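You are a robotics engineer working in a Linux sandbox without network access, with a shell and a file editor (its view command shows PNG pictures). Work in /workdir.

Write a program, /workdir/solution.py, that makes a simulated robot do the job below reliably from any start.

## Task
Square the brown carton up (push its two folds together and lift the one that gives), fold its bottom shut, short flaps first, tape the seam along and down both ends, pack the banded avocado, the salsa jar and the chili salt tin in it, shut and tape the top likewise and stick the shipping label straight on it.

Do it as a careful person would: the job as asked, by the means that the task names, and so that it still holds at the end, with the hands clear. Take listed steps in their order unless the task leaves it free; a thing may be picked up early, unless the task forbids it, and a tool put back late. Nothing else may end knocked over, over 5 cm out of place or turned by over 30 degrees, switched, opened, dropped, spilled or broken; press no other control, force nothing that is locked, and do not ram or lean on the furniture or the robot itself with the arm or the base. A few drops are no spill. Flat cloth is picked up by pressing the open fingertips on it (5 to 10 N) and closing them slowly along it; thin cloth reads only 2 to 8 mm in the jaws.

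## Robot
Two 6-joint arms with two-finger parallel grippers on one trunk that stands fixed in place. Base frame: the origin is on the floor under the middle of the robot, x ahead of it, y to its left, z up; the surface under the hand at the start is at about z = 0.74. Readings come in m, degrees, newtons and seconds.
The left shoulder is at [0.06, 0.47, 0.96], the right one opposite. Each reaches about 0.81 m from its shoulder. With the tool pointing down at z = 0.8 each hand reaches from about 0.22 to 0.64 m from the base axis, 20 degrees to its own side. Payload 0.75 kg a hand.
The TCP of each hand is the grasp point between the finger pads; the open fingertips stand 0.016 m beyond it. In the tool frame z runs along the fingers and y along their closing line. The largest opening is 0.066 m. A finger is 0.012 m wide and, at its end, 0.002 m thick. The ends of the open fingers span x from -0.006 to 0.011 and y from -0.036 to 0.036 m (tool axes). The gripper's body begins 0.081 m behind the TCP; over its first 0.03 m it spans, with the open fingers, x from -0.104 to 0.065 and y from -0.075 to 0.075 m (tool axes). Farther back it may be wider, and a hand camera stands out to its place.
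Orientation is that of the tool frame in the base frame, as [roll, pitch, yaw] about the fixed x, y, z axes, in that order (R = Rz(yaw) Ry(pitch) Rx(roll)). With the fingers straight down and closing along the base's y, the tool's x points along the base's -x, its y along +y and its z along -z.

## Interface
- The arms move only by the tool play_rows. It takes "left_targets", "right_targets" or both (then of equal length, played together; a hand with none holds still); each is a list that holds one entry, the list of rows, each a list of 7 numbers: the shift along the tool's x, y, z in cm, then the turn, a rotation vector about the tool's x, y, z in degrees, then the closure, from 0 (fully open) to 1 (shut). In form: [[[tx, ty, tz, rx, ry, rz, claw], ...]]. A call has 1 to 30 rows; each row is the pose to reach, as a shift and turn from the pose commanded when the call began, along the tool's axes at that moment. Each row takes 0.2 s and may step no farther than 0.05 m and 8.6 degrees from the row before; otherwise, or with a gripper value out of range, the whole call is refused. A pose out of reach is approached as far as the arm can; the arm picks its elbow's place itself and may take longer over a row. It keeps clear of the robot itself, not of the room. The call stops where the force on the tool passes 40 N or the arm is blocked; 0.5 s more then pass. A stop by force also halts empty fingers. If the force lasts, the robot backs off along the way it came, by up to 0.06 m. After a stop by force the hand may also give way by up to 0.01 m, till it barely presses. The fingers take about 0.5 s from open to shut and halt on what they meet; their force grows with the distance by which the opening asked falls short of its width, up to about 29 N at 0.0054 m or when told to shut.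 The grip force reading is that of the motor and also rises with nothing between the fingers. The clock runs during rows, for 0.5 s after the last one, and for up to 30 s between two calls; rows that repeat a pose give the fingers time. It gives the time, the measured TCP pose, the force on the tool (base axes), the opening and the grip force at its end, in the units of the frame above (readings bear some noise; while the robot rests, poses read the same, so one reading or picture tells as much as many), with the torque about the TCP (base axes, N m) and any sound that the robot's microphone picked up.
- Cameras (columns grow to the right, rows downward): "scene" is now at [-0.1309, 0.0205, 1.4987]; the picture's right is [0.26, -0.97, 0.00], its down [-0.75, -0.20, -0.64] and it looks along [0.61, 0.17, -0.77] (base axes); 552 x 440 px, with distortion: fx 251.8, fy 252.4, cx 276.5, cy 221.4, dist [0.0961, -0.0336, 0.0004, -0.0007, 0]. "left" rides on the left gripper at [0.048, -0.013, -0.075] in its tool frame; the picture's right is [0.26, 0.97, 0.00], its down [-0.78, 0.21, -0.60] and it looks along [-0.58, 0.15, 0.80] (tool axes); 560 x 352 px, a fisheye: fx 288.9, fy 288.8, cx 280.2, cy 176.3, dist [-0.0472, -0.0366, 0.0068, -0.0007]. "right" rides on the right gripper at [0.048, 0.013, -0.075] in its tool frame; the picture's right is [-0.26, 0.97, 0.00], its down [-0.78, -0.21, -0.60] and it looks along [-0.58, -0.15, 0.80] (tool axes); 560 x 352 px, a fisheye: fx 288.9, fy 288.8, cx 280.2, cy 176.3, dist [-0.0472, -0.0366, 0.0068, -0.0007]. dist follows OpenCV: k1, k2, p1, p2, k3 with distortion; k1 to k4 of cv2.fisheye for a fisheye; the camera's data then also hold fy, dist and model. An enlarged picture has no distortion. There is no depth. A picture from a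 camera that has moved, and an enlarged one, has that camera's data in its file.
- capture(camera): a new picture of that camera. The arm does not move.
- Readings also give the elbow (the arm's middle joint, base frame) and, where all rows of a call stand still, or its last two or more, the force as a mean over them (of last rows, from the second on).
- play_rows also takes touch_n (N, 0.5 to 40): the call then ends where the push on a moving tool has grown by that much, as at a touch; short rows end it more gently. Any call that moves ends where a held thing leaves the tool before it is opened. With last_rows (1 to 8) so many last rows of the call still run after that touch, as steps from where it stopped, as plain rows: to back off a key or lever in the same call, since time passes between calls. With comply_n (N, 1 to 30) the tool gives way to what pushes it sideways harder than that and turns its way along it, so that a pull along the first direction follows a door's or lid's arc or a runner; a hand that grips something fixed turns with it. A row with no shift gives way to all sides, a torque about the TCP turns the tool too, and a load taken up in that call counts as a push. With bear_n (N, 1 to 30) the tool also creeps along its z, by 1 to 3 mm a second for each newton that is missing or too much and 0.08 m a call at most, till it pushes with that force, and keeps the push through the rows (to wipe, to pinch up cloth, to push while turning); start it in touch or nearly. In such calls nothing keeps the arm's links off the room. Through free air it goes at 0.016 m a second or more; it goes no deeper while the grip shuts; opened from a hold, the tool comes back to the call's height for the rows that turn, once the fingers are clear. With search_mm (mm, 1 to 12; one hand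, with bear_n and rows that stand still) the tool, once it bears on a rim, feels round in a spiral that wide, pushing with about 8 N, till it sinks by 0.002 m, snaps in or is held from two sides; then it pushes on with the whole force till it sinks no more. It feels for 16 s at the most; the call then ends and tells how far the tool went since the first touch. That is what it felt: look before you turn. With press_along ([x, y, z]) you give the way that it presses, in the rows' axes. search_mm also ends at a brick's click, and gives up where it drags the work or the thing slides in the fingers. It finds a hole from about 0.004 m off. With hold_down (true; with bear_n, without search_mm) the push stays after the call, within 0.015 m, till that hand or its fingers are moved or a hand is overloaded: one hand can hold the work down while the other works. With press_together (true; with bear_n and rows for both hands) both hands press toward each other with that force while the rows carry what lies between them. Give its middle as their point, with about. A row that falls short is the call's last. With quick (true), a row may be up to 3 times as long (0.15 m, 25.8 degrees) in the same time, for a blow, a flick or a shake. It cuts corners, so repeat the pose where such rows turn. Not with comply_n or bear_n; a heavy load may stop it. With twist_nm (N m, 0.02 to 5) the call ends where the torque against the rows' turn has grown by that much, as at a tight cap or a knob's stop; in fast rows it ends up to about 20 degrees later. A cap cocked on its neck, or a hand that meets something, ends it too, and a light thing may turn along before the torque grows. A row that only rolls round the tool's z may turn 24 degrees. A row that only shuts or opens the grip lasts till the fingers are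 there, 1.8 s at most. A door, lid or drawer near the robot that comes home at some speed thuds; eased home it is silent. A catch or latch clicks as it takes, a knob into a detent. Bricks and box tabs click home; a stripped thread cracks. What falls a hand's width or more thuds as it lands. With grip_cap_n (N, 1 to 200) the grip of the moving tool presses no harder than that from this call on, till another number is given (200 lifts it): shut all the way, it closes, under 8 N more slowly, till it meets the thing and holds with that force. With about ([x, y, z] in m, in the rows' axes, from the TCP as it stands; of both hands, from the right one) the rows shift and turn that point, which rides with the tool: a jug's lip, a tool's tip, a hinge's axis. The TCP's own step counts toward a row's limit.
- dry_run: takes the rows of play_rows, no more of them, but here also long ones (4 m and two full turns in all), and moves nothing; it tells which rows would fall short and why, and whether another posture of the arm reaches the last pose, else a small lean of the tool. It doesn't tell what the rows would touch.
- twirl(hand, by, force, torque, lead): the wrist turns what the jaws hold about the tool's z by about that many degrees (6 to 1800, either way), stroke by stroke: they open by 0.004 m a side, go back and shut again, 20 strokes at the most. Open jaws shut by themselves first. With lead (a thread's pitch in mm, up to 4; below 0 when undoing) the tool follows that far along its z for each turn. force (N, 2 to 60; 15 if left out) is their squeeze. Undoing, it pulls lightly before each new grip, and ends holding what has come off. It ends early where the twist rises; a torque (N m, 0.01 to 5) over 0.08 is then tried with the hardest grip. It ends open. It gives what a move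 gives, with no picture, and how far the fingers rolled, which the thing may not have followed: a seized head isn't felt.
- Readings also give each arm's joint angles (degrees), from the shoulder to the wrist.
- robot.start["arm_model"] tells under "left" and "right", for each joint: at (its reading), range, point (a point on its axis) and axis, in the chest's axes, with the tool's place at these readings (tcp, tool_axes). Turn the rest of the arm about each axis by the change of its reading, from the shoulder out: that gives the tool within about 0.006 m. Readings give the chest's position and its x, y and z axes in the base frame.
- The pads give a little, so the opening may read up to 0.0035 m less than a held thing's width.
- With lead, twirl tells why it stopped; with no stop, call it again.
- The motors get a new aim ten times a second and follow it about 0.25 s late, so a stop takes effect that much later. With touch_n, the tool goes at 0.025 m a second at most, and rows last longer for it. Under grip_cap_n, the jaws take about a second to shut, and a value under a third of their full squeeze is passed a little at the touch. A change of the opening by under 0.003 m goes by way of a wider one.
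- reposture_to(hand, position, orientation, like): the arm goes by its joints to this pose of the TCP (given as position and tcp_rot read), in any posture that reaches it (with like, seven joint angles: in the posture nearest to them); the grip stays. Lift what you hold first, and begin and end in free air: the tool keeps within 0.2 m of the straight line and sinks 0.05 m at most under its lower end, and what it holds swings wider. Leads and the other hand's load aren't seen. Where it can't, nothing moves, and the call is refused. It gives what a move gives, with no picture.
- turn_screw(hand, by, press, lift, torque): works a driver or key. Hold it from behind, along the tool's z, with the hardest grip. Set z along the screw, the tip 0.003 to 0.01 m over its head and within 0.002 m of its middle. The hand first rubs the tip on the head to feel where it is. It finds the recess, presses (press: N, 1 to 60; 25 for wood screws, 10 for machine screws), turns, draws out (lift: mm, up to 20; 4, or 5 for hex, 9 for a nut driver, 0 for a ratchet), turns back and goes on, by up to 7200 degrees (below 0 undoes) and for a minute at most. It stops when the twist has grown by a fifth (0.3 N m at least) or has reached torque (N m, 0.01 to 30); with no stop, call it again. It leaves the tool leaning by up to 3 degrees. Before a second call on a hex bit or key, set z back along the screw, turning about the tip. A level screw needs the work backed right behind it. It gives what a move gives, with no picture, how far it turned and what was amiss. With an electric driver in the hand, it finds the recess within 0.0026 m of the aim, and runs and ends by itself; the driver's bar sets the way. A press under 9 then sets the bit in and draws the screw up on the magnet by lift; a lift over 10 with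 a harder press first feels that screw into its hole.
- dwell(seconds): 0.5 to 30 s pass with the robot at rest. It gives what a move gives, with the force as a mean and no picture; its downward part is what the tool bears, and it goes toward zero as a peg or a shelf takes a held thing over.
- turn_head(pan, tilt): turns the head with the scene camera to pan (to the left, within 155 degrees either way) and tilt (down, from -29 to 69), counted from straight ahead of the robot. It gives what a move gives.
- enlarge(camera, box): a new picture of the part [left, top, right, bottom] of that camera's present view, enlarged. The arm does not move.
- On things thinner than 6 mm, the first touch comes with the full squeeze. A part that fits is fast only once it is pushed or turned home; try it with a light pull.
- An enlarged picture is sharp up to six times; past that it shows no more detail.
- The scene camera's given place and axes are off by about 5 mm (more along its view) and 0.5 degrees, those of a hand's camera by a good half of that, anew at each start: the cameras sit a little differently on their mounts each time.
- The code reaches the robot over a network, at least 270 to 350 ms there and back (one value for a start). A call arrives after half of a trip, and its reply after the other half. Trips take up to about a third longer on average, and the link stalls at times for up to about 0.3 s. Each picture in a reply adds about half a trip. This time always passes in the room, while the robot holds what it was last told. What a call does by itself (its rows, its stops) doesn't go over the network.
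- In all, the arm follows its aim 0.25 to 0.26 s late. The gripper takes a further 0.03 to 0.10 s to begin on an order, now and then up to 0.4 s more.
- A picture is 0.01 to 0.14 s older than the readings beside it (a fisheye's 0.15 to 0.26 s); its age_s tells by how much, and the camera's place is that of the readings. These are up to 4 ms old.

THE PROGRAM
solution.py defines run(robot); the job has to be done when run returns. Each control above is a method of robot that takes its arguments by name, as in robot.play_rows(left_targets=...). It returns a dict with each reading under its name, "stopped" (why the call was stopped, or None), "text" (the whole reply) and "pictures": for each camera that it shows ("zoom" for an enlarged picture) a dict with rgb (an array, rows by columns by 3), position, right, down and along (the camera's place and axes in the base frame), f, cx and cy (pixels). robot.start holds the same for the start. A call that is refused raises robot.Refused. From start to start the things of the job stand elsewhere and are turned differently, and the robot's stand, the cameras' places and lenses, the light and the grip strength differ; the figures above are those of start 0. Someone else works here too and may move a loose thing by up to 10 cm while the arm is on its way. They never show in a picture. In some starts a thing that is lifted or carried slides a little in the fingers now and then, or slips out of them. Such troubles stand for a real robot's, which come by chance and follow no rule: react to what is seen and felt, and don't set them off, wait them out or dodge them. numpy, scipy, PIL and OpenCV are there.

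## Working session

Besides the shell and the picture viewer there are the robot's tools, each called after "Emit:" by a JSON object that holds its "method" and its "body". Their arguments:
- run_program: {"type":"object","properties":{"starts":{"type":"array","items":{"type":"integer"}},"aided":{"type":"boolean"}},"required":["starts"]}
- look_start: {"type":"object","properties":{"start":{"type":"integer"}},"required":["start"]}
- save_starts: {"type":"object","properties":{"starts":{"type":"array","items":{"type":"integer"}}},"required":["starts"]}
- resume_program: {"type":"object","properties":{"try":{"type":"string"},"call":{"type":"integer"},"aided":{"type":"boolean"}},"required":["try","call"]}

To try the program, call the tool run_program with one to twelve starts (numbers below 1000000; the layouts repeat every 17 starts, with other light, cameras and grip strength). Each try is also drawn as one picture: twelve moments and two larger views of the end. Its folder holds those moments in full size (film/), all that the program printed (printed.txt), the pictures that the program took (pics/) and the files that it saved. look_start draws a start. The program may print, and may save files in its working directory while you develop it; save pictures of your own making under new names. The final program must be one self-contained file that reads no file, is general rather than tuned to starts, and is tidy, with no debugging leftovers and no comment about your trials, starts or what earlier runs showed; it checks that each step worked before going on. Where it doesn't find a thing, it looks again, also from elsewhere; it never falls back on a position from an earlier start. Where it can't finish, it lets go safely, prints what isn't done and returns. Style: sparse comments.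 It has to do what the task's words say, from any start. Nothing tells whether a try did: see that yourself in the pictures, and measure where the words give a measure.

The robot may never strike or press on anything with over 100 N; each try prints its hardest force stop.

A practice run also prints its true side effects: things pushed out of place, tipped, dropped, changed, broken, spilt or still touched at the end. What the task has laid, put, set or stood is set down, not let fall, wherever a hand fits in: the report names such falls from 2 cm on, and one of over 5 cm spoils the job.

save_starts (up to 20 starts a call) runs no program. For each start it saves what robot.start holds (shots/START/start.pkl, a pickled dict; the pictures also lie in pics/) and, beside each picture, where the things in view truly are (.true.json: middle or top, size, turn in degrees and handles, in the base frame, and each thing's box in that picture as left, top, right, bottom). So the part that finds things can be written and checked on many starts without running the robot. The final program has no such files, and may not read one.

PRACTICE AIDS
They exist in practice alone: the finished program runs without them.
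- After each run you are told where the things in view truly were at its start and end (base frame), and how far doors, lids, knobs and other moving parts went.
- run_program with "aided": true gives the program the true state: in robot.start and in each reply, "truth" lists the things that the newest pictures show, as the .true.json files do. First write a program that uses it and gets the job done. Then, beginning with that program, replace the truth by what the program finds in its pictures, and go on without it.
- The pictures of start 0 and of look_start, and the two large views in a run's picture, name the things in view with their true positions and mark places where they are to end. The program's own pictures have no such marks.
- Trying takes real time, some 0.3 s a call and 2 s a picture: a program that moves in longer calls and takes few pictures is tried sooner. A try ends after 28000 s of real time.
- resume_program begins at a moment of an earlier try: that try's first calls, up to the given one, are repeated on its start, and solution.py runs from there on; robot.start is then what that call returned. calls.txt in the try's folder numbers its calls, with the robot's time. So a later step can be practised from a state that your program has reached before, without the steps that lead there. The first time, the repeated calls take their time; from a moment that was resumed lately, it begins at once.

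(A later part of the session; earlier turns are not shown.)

Emit:
{"method": "run_program", "body": {"starts": [0,1,2,3,4,5,6,7,8], "aided": true}}

```text
start 0: the program ran to its end; ended at 66 s after 46 calls; force stops 0; side effects: none; picture: runs/030_start0/film.png
truly, at the start (base frame, m): brown carton middle [0.363, -0.065, 0.742], turned -89.0 degrees; banded avocado middle [0.316, 0.183, 0.772], turned -86.0 degrees; brown carton inside top [0.318, -0.066, 0.813], turned -89.0 degrees; salsa jar middle [0.383, 0.24, 0.778], turned -86.0 degrees; chili salt tin middle [0.388, 0.15, 0.761], turned -86.0 degrees; shipping label middle [0.534, 0.18, 0.815], turned -113.0 degrees; brown carton left wall middle [0.362, -0.035, 0.748], turned to 2.0 degrees (shut 90.0, open 0.0); brown carton left bottom flap middle [0.279, -0.037, 0.748], turned to 0.0 degrees (shut 90.0, open 0.0); brown carton front bottom flap middle [0.276, -0.067, 0.742], turned to 0.0 degrees (shut 90.0, open 0.0); brown carton left top flap middle [0.444, -0.033, 0.748], turned to 0.0 degrees (shut 90.0, open 0.0); brown carton front top flap middle [0.449, -0.063, 0.742], turned to 0.0 degrees (shut 90.0, open 0.0); brown carton back wall middle [0.366, -0.205, 0.751], turned to 178.0 degrees (shut 90.0, open 0.0); brown carton back bottom flap middle [0.279, -0.207, 0.751], turned to 0.0 degrees (shut 90.0, open 0.0); brown carton back top flap middle [0.452, -0.203, 0.751], turned to 0.0 degrees (shut 90.0, open 0.0); goods tray middle [0.352, 0.193, 0.746], turned -86.0 degrees; label feeder middle [0.558, 0.17, 0.777], turned -113.0 degrees
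truly, at the end (base frame, m): brown carton middle [0.363, -0.065, 0.742], turned -89.0 degrees; banded avocado middle [0.316, 0.183, 0.772], turned -86.0 degrees; brown carton inside top [0.318, -0.066, 0.813], turned -89.0 degrees; salsa jar middle [0.383, 0.24, 0.778], turned -86.0 degrees; chili salt tin middle [0.388, 0.15, 0.761], turned -86.0 degrees; shipping label middle [0.534, 0.18, 0.815], turned -113.0 degrees; red tape gun middle [0.467, -0.441, 0.769], turned -10.0 degrees; brown carton right bottom flap middle [0.284, -0.237, 0.744], turned to -0.0 degrees (shut 90.0, open 0.0); brown carton back bottom flap middle [0.279, -0.207, 0.751], turned to 0.0 degrees (shut 90.0, open 0.0); brown carton right wall middle [0.367, -0.236, 0.744], turned to 2.0 degrees (shut 90.0, open 0.0); goods tray middle [0.352, 0.193, 0.746], turned -86.0 degrees; brown carton back wall middle [0.366, -0.205, 0.751], turned to 178.0 degrees (shut 90.0, open 0.0)
truly, parts that move: brown carton left wall turns from 90 (shut) to 0 (open) degrees: 2 at the start, 2 to 2 on the way, 2 at the end; brown carton left bottom flap turns from 90 (shut) to 0 (open) degrees: 0 at the start, 0 to 0 on the way, 0 at the end; brown carton front bottom flap turns from 90 (shut) to 0 (open) degrees: 0 at the start, 0 to 0 on the way, 0 at the end; brown carton left top flap turns from 90 (shut) to 0 (open) degrees: 0 at the start, 0 to 0 on the way, 0 at the end; brown carton front top flap turns from 90 (shut) to 0 (open) degrees: 0 at the start, 0 to 0 on the way, 0 at the end; brown carton back wall turns from 90 (shut) to 0 (open) degrees: 178 at the start, 178 to 178 on the way, 178 at the end; brown carton back bottom flap turns from 90 (shut) to 0 (open) degrees: 0 at the start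, 0 to 0 on the way, 0 at the end; brown carton back top flap turns from 90 (shut) to 0 (open) degrees: 0 at the start, 0 to 0 on the way, 0 at the end

start 1: the program ran to its end; ended at 61 s after 46 calls; force stops 0; side effects: none; picture: runs/030_start1/film.png
truly, at the start (base frame, m): brown carton middle [0.374, -0.206, 0.742], turned -81.0 degrees; banded avocado middle [0.37, 0.031, 0.772], turned -87.0 degrees; brown carton inside top [0.33, -0.213, 0.813], turned -81.0 degrees; salsa jar middle [0.437, 0.086, 0.778], turned -87.0 degrees; chili salt tin middle [0.441, -0.004, 0.761], turned -87.0 degrees; shipping label middle [0.581, 0.02, 0.815], turned -106.0 degrees; goods tray middle [0.405, 0.04, 0.746], turned -87.0 degrees; brown carton back bottom flap middle [0.311, -0.358, 0.751], turned to 0.0 degrees (shut 90.0, open 0.0); brown carton back wall middle [0.397, -0.344, 0.751], turned to 178.0 degrees (shut 90.0, open 0.0); brown carton front bottom flap middle [0.289, -0.219, 0.742], turned to 0.0 degrees (shut 90.0, open 0.0); brown carton left bottom flap middle [0.288, -0.189, 0.748], turned to 0.0 degrees (shut 90.0, open 0.0); brown carton left wall middle [0.369, -0.176, 0.748], turned to 2.0 degrees (shut 90.0, open 0.0); label feeder middle [0.606, 0.013, 0.777], turned -106.0 degrees; brown carton back top flap middle [0.482, -0.33, 0.751], turned to 0.0 degrees (shut 90.0, open 0.0); brown carton left top flap middle [0.451, -0.163, 0.748], turned to 0.0 degrees (shut 90.0, open 0.0); brown carton front top flap middle [0.46, -0.192, 0.742], turned to 0.0 degrees (shut 90.0, open 0.0)
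truly, at the end (base frame, m): brown carton middle [0.374, -0.206, 0.742], turned -81.0 degrees; banded avocado middle [0.37, 0.031, 0.772], turned -87.0 degrees; brown carton inside top [0.33, -0.213, 0.813], turned -81.0 degrees; salsa jar middle [0.437, 0.086, 0.778], turned -87.0 degrees; chili salt tin middle [0.441, -0.004, 0.761], turned -87.0 degrees; shipping label middle [0.581, 0.02, 0.815], turned -106.0 degrees; brown carton back bottom flap middle [0.311, -0.358, 0.751], turned to 0.0 degrees (shut 90.0, open 0.0); red tape gun middle [0.432, -0.532, 0.769], turned 11.0 degrees; brown carton back wall middle [0.397, -0.344, 0.751], turned to 178.0 degrees (shut 90.0, open 0.0); brown carton front bottom flap middle [0.289, -0.219, 0.742], turned to 0.0 degrees (shut 90.0, open 0.0); brown carton back top flap middle [0.482, -0.33, 0.751], turned to 0.0 degrees (shut 90.0, open 0.0); linen caddy middle [0.537, 0.52, 0.764], turned -90.0 degrees; brown carton left bottom flap middle [0.288, -0.189, 0.748], turned to 0.0 degrees (shut 90.0, open 0.0); caddy knob middle [0.395, 0.737, 0.761], turned -90.0 degrees; brown carton left wall middle [0.369, -0.176, 0.748], turned to 2.0 degrees (shut 90.0, open 0.0)
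truly, parts that move: brown carton back bottom flap turns from 90 (shut) to 0 (open) degrees: 0 at the start, 0 to 0 on the way, 0 at the end; brown carton back wall turns from 90 (shut) to 0 (open) degrees: 178 at the start, 178 to 178 on the way, 178 at the end; brown carton front bottom flap turns from 90 (shut) to 0 (open) degrees: 0 at the start, 0 to 0 on the way, 0 at the end; brown carton left bottom flap turns from 90 (shut) to 0 (open) degrees: 0 at the start, 0 to 0 on the way, 0 at the end; brown carton left wall turns from 90 (shut) to 0 (open) degrees: 2 at the start, 2 to 2 on the way, 2 at the end; brown carton back top flap turns from 90 (shut) to 0 (open) degrees: 0 at the start, 0 to 0 on the way, 0 at the end; brown carton left top flap turns from 90 (shut) to 0 (open) degrees: 0 at the start, 0 to 0 on the way, 0 at the end; brown carton front top flap turns from 90 (shut) to 0 (open) degrees: 0 at the start, 0 to 0 on the way, 0 at the end

start 2: the program ran to its end; ended at 63 s after 46 calls; force stops 0; side effects: none; picture: runs/030_start2/film.png
truly, at the start (base frame, m): brown carton middle [0.379, -0.045, 0.742], turned -72.0 degrees; banded avocado middle [0.366, 0.208, 0.772], turned -95.0 degrees; brown carton inside top [0.337, -0.059, 0.813], turned -72.0 degrees; salsa jar middle [0.441, 0.253, 0.778], turned -95.0 degrees; chili salt tin middle [0.433, 0.164, 0.761], turned -95.0 degrees; shipping label middle [0.558, 0.145, 0.815], turned -108.0 degrees; brown carton left wall middle [0.37, -0.016, 0.748], turned to 2.0 degrees (shut 90.0, open 0.0); brown carton left bottom flap middle [0.291, -0.042, 0.748], turned to 0.0 degrees (shut 90.0, open 0.0); brown carton front bottom flap middle [0.297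, -0.071, 0.742], turned to 0.0 degrees (shut 90.0, open 0.0); brown carton left top flap middle [0.449, 0.009, 0.748], turned to 0.0 degrees (shut 90.0, open 0.0); brown carton back wall middle [0.422, -0.178, 0.751], turned to 178.0 degrees (shut 90.0, open 0.0); brown carton front top flap middle [0.461, -0.019, 0.742], turned to 0.0 degrees (shut 90.0, open 0.0); brown carton back bottom flap middle [0.339, -0.205, 0.751], turned to 0.0 degrees (shut 90.0, open 0.0); brown carton back top flap middle [0.504, -0.152, 0.751], turned to 0.0 degrees (shut 90.0, open 0.0); goods tray middle [0.403, 0.212, 0.746], turned -95.0 degrees; label feeder middle [0.583, 0.137, 0.777], turned -108.0 degrees
truly, at the end (base frame, m): brown carton middle [0.379, -0.045, 0.742], turned -72.0 degrees; banded avocado middle [0.366, 0.208, 0.772], turned -95.0 degrees; brown carton inside top [0.337, -0.059, 0.813], turned -72.0 degrees; salsa jar middle [0.441, 0.253, 0.778], turned -95.0 degrees; chili salt tin middle [0.433, 0.164, 0.761], turned -95.0 degrees; shipping label middle [0.558, 0.145, 0.815], turned -108.0 degrees; red tape gun middle [0.472, -0.421, 0.769], turned 12.0 degrees; brown carton back bottom flap middle [0.339, -0.205, 0.751], turned to 0.0 degrees (shut 90.0, open 0.0); goods tray middle [0.403, 0.212, 0.746], turned -95.0 degrees
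truly, parts that move: brown carton left wall turns from 90 (shut) to 0 (open) degrees: 2 at the start, 2 to 2 on the way, 2 at the end; brown carton left bottom flap turns from 90 (shut) to 0 (open) degrees: 0 at the start, 0 to 0 on the way, 0 at the end; brown carton front bottom flap turns from 90 (shut) to 0 (open) degrees: 0 at the start, 0 to 0 on the way, 0 at the end; brown carton left top flap turns from 90 (shut) to 0 (open) degrees: 0 at the start, 0 to 0 on the way, 0 at the end; brown carton back wall turns from 90 (shut) to 0 (open) degrees: 178 at the start, 178 to 178 on the way, 178 at the end; brown carton front top flap turns from 90 (shut) to 0 (open) degrees: 0 at the start, 0 to 0 on the way, 0 at the end; brown carton back bottom flap turns from 90 (shut) to 0 (open) degrees: 0 at the start, 0 to 0 on the way, 0 at the end; brown carton back top flap turns from 90 (shut) to 0 (open) degrees: 0 at the start, 0 to 0 on the way, 0 at the end

start 3: the program ran to its end; ended at 66 s after 46 calls; force stops 0; side effects: none; picture: runs/030_start3/film.png
truly, at the start (base frame, m): brown carton middle [0.421, -0.008, 0.742], turned -86.0 degrees; banded avocado middle [0.43, 0.184, 0.772], turned -7.0 degrees; brown carton inside top [0.376, -0.012, 0.813], turned -86.0 degrees; salsa jar middle [0.386, 0.259, 0.778], turned -7.0 degrees; chili salt tin middle [0.475, 0.249, 0.761], turned -7.0 degrees; shipping label middle [0.614, 0.235, 0.815], turned -94.0 degrees; brown carton back bottom flap middle [0.345, -0.154, 0.751], turned to 0.0 degrees (shut 90.0, open 0.0); brown carton front bottom flap middle [0.335, -0.015, 0.742], turned to 0.0 degrees (shut 90.0, open 0.0); brown carton left bottom flap middle [0.336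, 0.016, 0.748], turned to 0.0 degrees (shut 90.0, open 0.0); brown carton back wall middle [0.431, -0.148, 0.751], turned to 178.0 degrees (shut 90.0, open 0.0); brown carton left wall middle [0.419, 0.022, 0.748], turned to 2.0 degrees (shut 90.0, open 0.0); goods tray middle [0.427, 0.22, 0.746], turned -7.0 degrees; brown carton back top flap middle [0.517, -0.141, 0.751], turned to 0.0 degrees (shut 90.0, open 0.0); brown carton left top flap middle [0.501, 0.028, 0.748], turned to 0.0 degrees (shut 90.0, open 0.0); brown carton front top flap middle [0.507, -0.002, 0.742], turned to 0.0 degrees (shut 90.0, open 0.0); label feeder middle [0.64, 0.233, 0.777], turned -94.0 degrees
truly, at the end (base frame, m): brown carton middle [0.421, -0.008, 0.742], turned -86.0 degrees; banded avocado middle [0.43, 0.184, 0.772], turned -7.0 degrees; brown carton inside top [0.376, -0.012, 0.813], turned -86.0 degrees; salsa jar middle [0.386, 0.259, 0.778], turned -7.0 degrees; chili salt tin middle [0.475, 0.249, 0.761], turned -7.0 degrees; shipping label middle [0.614, 0.235, 0.815], turned -94.0 degrees; red tape gun middle [0.491, -0.37, 0.769], turned 11.0 degrees; goods tray middle [0.427, 0.22, 0.746], turned -7.0 degrees; brown carton right bottom flap middle [0.351, -0.184, 0.744], turned to -0.0 degrees (shut 90.0, open 0.0); brown carton back bottom flap middle [0.345, -0.154, 0.751], turned to 0.0 degrees (shut 90.0, open 0.0)
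truly, parts that move: brown carton back bottom flap turns from 90 (shut) to 0 (open) degrees: 0 at the start, 0 to 0 on the way, 0 at the end; brown carton front bottom flap turns from 90 (shut) to 0 (open) degrees: 0 at the start, 0 to 0 on the way, 0 at the end; brown carton left bottom flap turns from 90 (shut) to 0 (open) degrees: 0 at the start, 0 to 0 on the way, 0 at the end; brown carton back wall turns from 90 (shut) to 0 (open) degrees: 178 at the start, 178 to 178 on the way, 178 at the end; brown carton left wall turns from 90 (shut) to 0 (open) degrees: 2 at the start, 2 to 2 on the way, 2 at the end; brown carton back top flap turns from 90 (shut) to 0 (open) degrees: 0 at the start, 0 to 0 on the way, 0 at the end; brown carton left top flap turns from 90 (shut) to 0 (open) degrees: 0 at the start, 0 to 0 on the way, 0 at the end; brown carton front top flap turns from 90 (shut) to 0 (open) degrees: 0 at the start, 0 to 0 on the way, 0 at the end

start 4: the program ran to its end; ended at 61 s after 46 calls; force stops 0; side effects: none; picture: runs/030_start4/film.png
truly, at the start (base frame, m): brown carton middle [0.421, -0.201, 0.742], turned -65.0 degrees; banded avocado middle [0.355, 0.155, 0.772], turned -94.0 degrees; brown carton inside top [0.38, -0.22, 0.813], turned -65.0 degrees; salsa jar middle [0.429, 0.202, 0.778], turned -94.0 degrees; chili salt tin middle [0.423, 0.112, 0.761], turned -94.0 degrees; shipping label middle [0.551, 0.036, 0.815], turned -82.0 degrees; goods tray middle [0.392, 0.16, 0.746], turned -94.0 degrees; brown carton left bottom flap middle [0.333, -0.209, 0.748], turned to 0.0 degrees (shut 90.0, open 0.0); brown carton front bottom flap middle [0.343, -0.238, 0.742], turned to 0.0 degrees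 (shut 90.0, open 0.0); brown carton left wall middle [0.408, -0.174, 0.748], turned to 2.0 degrees (shut 90.0, open 0.0); brown carton back bottom flap middle [0.401, -0.365, 0.751], turned to 0.0 degrees (shut 90.0, open 0.0); label feeder middle [0.576, 0.039, 0.777], turned -82.0 degrees; brown carton back wall middle [0.48, -0.328, 0.751], turned to 178.0 degrees (shut 90.0, open 0.0); brown carton left top flap middle [0.483, -0.14, 0.748], turned to 0.0 degrees (shut 90.0, open 0.0); brown carton front top flap middle [0.499, -0.165, 0.742], turned to 0.0 degrees (shut 90.0, open 0.0); brown carton back top flap middle [0.558, -0.292, 0.751], turned to 0.0 degrees (shut 90.0, open 0.0)
truly, at the end (base frame, m): brown carton middle [0.421, -0.201, 0.742], turned -65.0 degrees; banded avocado middle [0.355, 0.155, 0.772], turned -94.0 degrees; brown carton inside top [0.38, -0.22, 0.813], turned -65.0 degrees; salsa jar middle [0.429, 0.202, 0.778], turned -94.0 degrees; chili salt tin middle [0.423, 0.112, 0.761], turned -94.0 degrees; shipping label middle [0.551, 0.036, 0.815], turned -82.0 degrees; brown carton back bottom flap middle [0.401, -0.365, 0.751], turned to 0.0 degrees (shut 90.0, open 0.0); red tape gun middle [0.436, -0.556, 0.769], turned 8.0 degrees; brown carton front bottom flap middle [0.343, -0.238, 0.742], turned to 0.0 degrees (shut 90.0, open 0.0); brown carton back wall middle [0.48, -0.328, 0.751], turned to 178.0 degrees (shut 90.0, open 0.0); brown carton left bottom flap middle [0.333, -0.209, 0.748], turned to 0.0 degrees (shut 90.0, open 0.0); linen caddy middle [0.537, 0.52, 0.764], turned -90.0 degrees; caddy knob middle [0.395, 0.737, 0.761], turned -90.0 degrees; goods tray middle [0.392, 0.16, 0.746], turned -94.0 degrees
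truly, parts that move: brown carton left bottom flap turns from 90 (shut) to 0 (open) degrees: 0 at the start, 0 to 0 on the way, 0 at the end; brown carton front bottom flap turns from 90 (shut) to 0 (open) degrees: 0 at the start, 0 to 0 on the way, 0 at the end; brown carton left wall turns from 90 (shut) to 0 (open) degrees: 2 at the start, 2 to 2 on the way, 2 at the end; brown carton back bottom flap turns from 90 (shut) to 0 (open) degrees: 0 at the start, 0 to 0 on the way, 0 at the end; brown carton back wall turns from 90 (shut) to 0 (open) degrees: 178 at the start, 178 to 178 on the way, 178 at the end; brown carton left top flap turns from 90 (shut) to 0 (open) degrees: 0 at the start, 0 to 0 on the way, 0 at the end; brown carton front top flap turns from 90 (shut) to 0 (open) degrees: 0 at the start, 0 to 0 on the way, 0 at the end; brown carton back top flap turns from 90 (shut) to 0 (open) degrees: 0 at the start, 0 to 0 on the way, 0 at the end

start 5: the program ran to its end; ended at 63 s after 46 calls; force stops 0; side effects: none; picture: runs/030_start5/film.png
truly, at the start (base frame, m): banded avocado middle [0.369, 0.06, 0.772], turned -103.0 degrees; brown carton inside top [0.45, -0.194, 0.813], turned -104.0 degrees; salsa jar middle [0.449, 0.095, 0.778], turned -103.0 degrees; chili salt tin middle [0.429, 0.008, 0.761], turned -103.0 degrees; shipping label middle [0.584, 0.075, 0.815], turned -103.0 degrees; brown carton back bottom flap middle [0.377, -0.32, 0.751], turned to 0.0 degrees (shut 90.0, open 0.0); brown carton back wall middle [0.46, -0.34, 0.751], turned to 178.0 degrees (shut 90.0, open 0.0); brown carton front bottom flap middle [0.41, -0.184, 0.742], turned to 0.0 degrees (shut 90.0, open 0.0); brown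 carton left bottom flap middle [0.42, -0.155, 0.748], turned to 0.0 degrees (shut 90.0, open 0.0); brown carton left wall middle [0.501, -0.175, 0.748], turned to 2.0 degrees (shut 90.0, open 0.0); brown carton back top flap middle [0.544, -0.36, 0.751], turned to 0.0 degrees (shut 90.0, open 0.0); brown carton front top flap middle [0.577, -0.224, 0.742], turned to 0.0 degrees (shut 90.0, open 0.0); brown carton left top flap middle [0.581, -0.194, 0.748], turned to 0.0 degrees (shut 90.0, open 0.0); goods tray middle [0.406, 0.059, 0.746], turned -103.0 degrees; red tape gun middle [0.497, -0.593, 0.769], turned 16.0 degrees; label feeder middle [0.609, 0.069, 0.777], turned -103.0 degrees
truly, at the end (base frame, m): banded avocado middle [0.369, 0.06, 0.772], turned -103.0 degrees; brown carton inside top [0.45, -0.194, 0.813], turned -104.0 degrees; salsa jar middle [0.449, 0.095, 0.778], turned -103.0 degrees; chili salt tin middle [0.429, 0.008, 0.761], turned -103.0 degrees; shipping label middle [0.584, 0.075, 0.815], turned -103.0 degrees; brown carton right bottom flap middle [0.373, -0.35, 0.744], turned to -0.0 degrees (shut 90.0, open 0.0); brown carton back bottom flap middle [0.377, -0.32, 0.751], turned to 0.0 degrees (shut 90.0, open 0.0); brown carton back wall middle [0.46, -0.34, 0.751], turned to 178.0 degrees (shut 90.0, open 0.0); red tape gun middle [0.497, -0.593, 0.769], turned 16.0 degrees; brown carton back top flap middle [0.544, -0.36, 0.751], turned to 0.0 degrees (shut 90.0, open 0.0); caddy knob middle [0.445, 0.737, 0.761], turned -90.0 degrees
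truly, parts that move: brown carton back bottom flap turns from 90 (shut) to 0 (open) degrees: 0 at the start, 0 to 0 on the way, 0 at the end; brown carton back wall turns from 90 (shut) to 0 (open) degrees: 178 at the start, 178 to 178 on the way, 178 at the end; brown carton front bottom flap turns from 90 (shut) to 0 (open) degrees: 0 at the start, 0 to 0 on the way, 0 at the end; brown carton left bottom flap turns from 90 (shut) to 0 (open) degrees: 0 at the start, 0 to 0 on the way, 0 at the end; brown carton left wall turns from 90 (shut) to 0 (open) degrees: 2 at the start, 2 to 2 on the way, 2 at the end; brown carton back top flap turns from 90 (shut) to 0 (open) degrees: 0 at the start, 0 to 0 on the way, 0 at the end; brown carton front top flap turns from 90 (shut) to 0 (open) degrees: 0 at the start, 0 to 0 on the way, 0 at the end; brown carton left top flap turns from 90 (shut) to 0 (open) degrees: 0 at the start, 0 to 0 on the way, 0 at the end

start 6: the program ran to its end; ended at 65 s after 46 calls; force stops 0; side effects: none; picture: runs/030_start6/film.png
truly, at the start (base frame, m): brown carton middle [0.39, -0.112, 0.742], turned -107.0 degrees; banded avocado middle [0.333, 0.13, 0.772], turned -97.0 degrees; brown carton inside top [0.347, -0.099, 0.813], turned -107.0 degrees; salsa jar middle [0.408, 0.174, 0.778], turned -97.0 degrees; chili salt tin middle [0.398, 0.085, 0.761], turned -97.0 degrees; shipping label middle [0.537, 0.163, 0.815], turned -115.0 degrees; brown carton left bottom flap middle [0.32, -0.059, 0.748], turned to 0.0 degrees (shut 90.0, open 0.0); brown carton front bottom flap middle [0.307, -0.086, 0.742], turned to 0.0 degrees (shut 90.0, open 0.0); brown carton left wall middle [0.399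, -0.083, 0.748], turned to 2.0 degrees (shut 90.0, open 0.0); brown carton back bottom flap middle [0.266, -0.22, 0.751], turned to 0.0 degrees (shut 90.0, open 0.0); brown carton back wall middle [0.348, -0.246, 0.751], turned to 178.0 degrees (shut 90.0, open 0.0); brown carton left top flap middle [0.477, -0.108, 0.748], turned to 0.0 degrees (shut 90.0, open 0.0); brown carton front top flap middle [0.472, -0.138, 0.742], turned to 0.0 degrees (shut 90.0, open 0.0); brown carton back top flap middle [0.43, -0.271, 0.751], turned to 0.0 degrees (shut 90.0, open 0.0); goods tray middle [0.369, 0.133, 0.746], turned -97.0 degrees; label feeder middle [0.56, 0.152, 0.777], turned -115.0 degrees
truly, at the end (base frame, m): brown carton middle [0.39, -0.112, 0.742], turned -107.0 degrees; banded avocado middle [0.333, 0.13, 0.772], turned -97.0 degrees; brown carton inside top [0.347, -0.099, 0.813], turned -107.0 degrees; salsa jar middle [0.408, 0.174, 0.778], turned -97.0 degrees; chili salt tin middle [0.398, 0.085, 0.761], turned -97.0 degrees; shipping label middle [0.537, 0.163, 0.815], turned -115.0 degrees; red tape gun middle [0.447, -0.459, 0.769], turned 16.0 degrees; brown carton right wall middle [0.339, -0.275, 0.744], turned to 2.0 degrees (shut 90.0, open 0.0); brown carton right bottom flap middle [0.26, -0.25, 0.744], turned to -0.0 degrees (shut 90.0, open 0.0); brown carton back wall middle [0.348, -0.246, 0.751], turned to 178.0 degrees (shut 90.0, open 0.0); brown carton back bottom flap middle [0.266, -0.22, 0.751], turned to 0.0 degrees (shut 90.0, open 0.0); brown carton back top flap middle [0.43, -0.271, 0.751], turned to 0.0 degrees (shut 90.0, open 0.0); linen caddy middle [0.537, 0.62, 0.764], turned -90.0 degrees
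truly, parts that move: brown carton left bottom flap turns from 90 (shut) to 0 (open) degrees: 0 at the start, 0 to 0 on the way, 0 at the end; brown carton front bottom flap turns from 90 (shut) to 0 (open) degrees: 0 at the start, 0 to 0 on the way, 0 at the end; brown carton left wall turns from 90 (shut) to 0 (open) degrees: 2 at the start, 2 to 2 on the way, 2 at the end; brown carton back bottom flap turns from 90 (shut) to 0 (open) degrees: 0 at the start, 0 to 0 on the way, 0 at the end; brown carton back wall turns from 90 (shut) to 0 (open) degrees: 178 at the start, 178 to 178 on the way, 178 at the end; brown carton left top flap turns from 90 (shut) to 0 (open) degrees: 0 at the start, 0 to 0 on the way, 0 at the end; brown carton front top flap turns from 90 (shut) to 0 (open) degrees: 0 at the start, 0 to 0 on the way, 0 at the end; brown carton back top flap turns from 90 (shut) to 0 (open) degrees: 0 at the start, 0 to 0 on the way, 0 at the end

start 7: the program ran to its end; ended at 61 s after 46 calls; force stops 0; side effects: none; picture: runs/030_start7/film.png
truly, at the start (base frame, m): banded avocado middle [0.385, 0.098, 0.772], turned 105.0 degrees; brown carton inside top [0.443, -0.178, 0.813], turned -89.0 degrees; salsa jar middle [0.331, 0.03, 0.778], turned 105.0 degrees; chili salt tin middle [0.308, 0.117, 0.761], turned 105.0 degrees; shipping label middle [0.552, 0.011, 0.815], turned -75.0 degrees; goods tray middle [0.352, 0.082, 0.746], turned 105.0 degrees; label feeder middle [0.577, 0.018, 0.777], turned -75.0 degrees; brown carton left bottom flap middle [0.405, -0.148, 0.748], turned to 0.0 degrees (shut 90.0, open 0.0); brown carton front bottom flap middle [0.401, -0.178, 0.742], turned to 0.0 degrees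 (shut 90.0, open 0.0); brown carton left wall middle [0.487, -0.147, 0.748], turned to 2.0 degrees (shut 90.0, open 0.0); brown carton back bottom flap middle [0.403, -0.318, 0.751], turned to 0.0 degrees (shut 90.0, open 0.0); brown carton back wall middle [0.489, -0.317, 0.751], turned to 178.0 degrees (shut 90.0, open 0.0); brown carton left top flap middle [0.57, -0.146, 0.748], turned to 0.0 degrees (shut 90.0, open 0.0); brown carton front top flap middle [0.574, -0.176, 0.742], turned to 0.0 degrees (shut 90.0, open 0.0); brown carton back top flap middle [0.575, -0.316, 0.751], turned to 0.0 degrees (shut 90.0, open 0.0)
truly, at the end (base frame, m): banded avocado middle [0.385, 0.098, 0.772], turned 105.0 degrees; brown carton inside top [0.443, -0.178, 0.813], turned -89.0 degrees; salsa jar middle [0.331, 0.03, 0.778], turned 105.0 degrees; chili salt tin middle [0.308, 0.117, 0.761], turned 105.0 degrees; shipping label middle [0.552, 0.011, 0.815], turned -75.0 degrees; red tape gun middle [0.427, -0.574, 0.769], turned 16.0 degrees; brown carton right bottom flap middle [0.407, -0.348, 0.744], turned to -0.0 degrees (shut 90.0, open 0.0); brown carton back bottom flap middle [0.403, -0.318, 0.751], turned to 0.0 degrees (shut 90.0, open 0.0); linen caddy middle [0.537, 0.52, 0.764], turned -90.0 degrees; brown carton back wall middle [0.489, -0.317, 0.751], turned to 178.0 degrees (shut 90.0, open 0.0); caddy knob middle [0.395, 0.737, 0.761], turned -90.0 degrees
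truly, parts that move: brown carton left bottom flap turns from 90 (shut) to 0 (open) degrees: 0 at the start, 0 to 0 on the way, 0 at the end; brown carton front bottom flap turns from 90 (shut) to 0 (open) degrees: 0 at the start, 0 to 0 on the way, 0 at the end; brown carton left wall turns from 90 (shut) to 0 (open) degrees: 2 at the start, 2 to 2 on the way, 2 at the end; brown carton back bottom flap turns from 90 (shut) to 0 (open) degrees: 0 at the start, 0 to 0 on the way, 0 at the end; brown carton back wall turns from 90 (shut) to 0 (open) degrees: 178 at the start, 178 to 178 on the way, 178 at the end; brown carton left top flap turns from 90 (shut) to 0 (open) degrees: 0 at the start, 0 to 0 on the way, 0 at the end; brown carton front top flap turns from 90 (shut) to 0 (open) degrees: 0 at the start, 0 to 0 on the way, 0 at the end; brown carton back top flap turns from 90 (shut) to 0 (open) degrees: 0 at the start, 0 to 0 on the way, 0 at the end

start 8: the program ran to its end; ended at 63 s after 46 calls; force stops 0; side effects: none; picture: runs/030_start8/film.png
truly, at the start (base frame, m): brown carton middle [0.441, -0.145, 0.742], turned -91.0 degrees; banded avocado middle [0.367, 0.048, 0.772], turned -15.0 degrees; brown carton inside top [0.397, -0.145, 0.813], turned -91.0 degrees; salsa jar middle [0.335, 0.129, 0.778], turned -15.0 degrees; chili salt tin middle [0.422, 0.105, 0.761], turned -15.0 degrees; shipping label middle [0.56, 0.082, 0.815], turned -93.0 degrees; goods tray middle [0.37, 0.084, 0.746], turned -15.0 degrees; brown carton back bottom flap middle [0.354, -0.284, 0.751], turned to 0.0 degrees (shut 90.0, open 0.0); label feeder middle [0.586, 0.08, 0.777], turned -93.0 degrees; brown carton back wall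 middle [0.44, -0.285, 0.751], turned to 178.0 degrees (shut 90.0, open 0.0); brown carton front bottom flap middle [0.355, -0.144, 0.742], turned to 0.0 degrees (shut 90.0, open 0.0); brown carton left bottom flap middle [0.359, -0.114, 0.748], turned to 0.0 degrees (shut 90.0, open 0.0); brown carton left wall middle [0.442, -0.115, 0.748], turned to 2.0 degrees (shut 90.0, open 0.0); brown carton back top flap middle [0.526, -0.286, 0.751], turned to 0.0 degrees (shut 90.0, open 0.0); brown carton front top flap middle [0.528, -0.146, 0.742], turned to 0.0 degrees (shut 90.0, open 0.0); brown carton left top flap middle [0.524, -0.116, 0.748], turned to 0.0 degrees (shut 90.0, open 0.0)
truly, at the end (base frame, m): brown carton middle [0.441, -0.145, 0.742], turned -91.0 degrees; banded avocado middle [0.367, 0.048, 0.772], turned -15.0 degrees; brown carton inside top [0.397, -0.145, 0.813], turned -91.0 degrees; salsa jar middle [0.335, 0.129, 0.778], turned -15.0 degrees; chili salt tin middle [0.422, 0.105, 0.761], turned -15.0 degrees; shipping label middle [0.56, 0.082, 0.815], turned -93.0 degrees; brown carton right bottom flap middle [0.357, -0.314, 0.744], turned to -0.0 degrees (shut 90.0, open 0.0); red tape gun middle [0.465, -0.489, 0.769], turned 8.0 degrees; brown carton back bottom flap middle [0.354, -0.284, 0.751], turned to 0.0 degrees (shut 90.0, open 0.0); brown carton back wall middle [0.44, -0.285, 0.751], turned to 178.0 degrees (shut 90.0, open 0.0); linen caddy middle [0.537, 0.57, 0.764], turned -90.0 degrees; brown carton back top flap middle [0.526, -0.286, 0.751], turned to 0.0 degrees (shut 90.0, open 0.0)
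truly, parts that move: brown carton back bottom flap turns from 90 (shut) to 0 (open) degrees: 0 at the start, 0 to 0 on the way, 0 at the end; brown carton back wall turns from 90 (shut) to 0 (open) degrees: 178 at the start, 178 to 178 on the way, 178 at the end; brown carton front bottom flap turns from 90 (shut) to 0 (open) degrees: 0 at the start, 0 to 0 on the way, 0 at the end; brown carton left bottom flap turns from 90 (shut) to 0 (open) degrees: 0 at the start, 0 to 0 on the way, 0 at the end; brown carton left wall turns from 90 (shut) to 0 (open) degrees: 2 at the start, 2 to 2 on the way, 2 at the end; brown carton back top flap turns from 90 (shut) to 0 (open) degrees: 0 at the start, 0 to 0 on the way, 0 at the end; brown carton front top flap turns from 90 (shut) to 0 (open) degrees: 0 at the start, 0 to 0 on the way, 0 at the end; brown carton left top flap turns from 90 (shut) to 0 (open) degrees: 0 at the start, 0 to 0 on the way, 0 at the end
```

```bash
cd /workdir; ls; ls runs 2>/dev/null | tail -5; wc -l src/* dev/*
```

```text
__pycache__
dev
last.sh
mk.sh
pics
runs
shots
show.sh
solution.py
src
start0
tmp
030_start4
030_start5
030_start6
030_start7
030_start8
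  279 src/a_core.py
   59 src/b_camera.py
  101 src/c_calib.py
   56 src/dev.py
   13 dev/gun0.py
  208 dev/lib0.py
   13 dev/p1.py
   23 dev/p2.py
   18 dev/p3.py
   14 dev/t.py
  784 total
```

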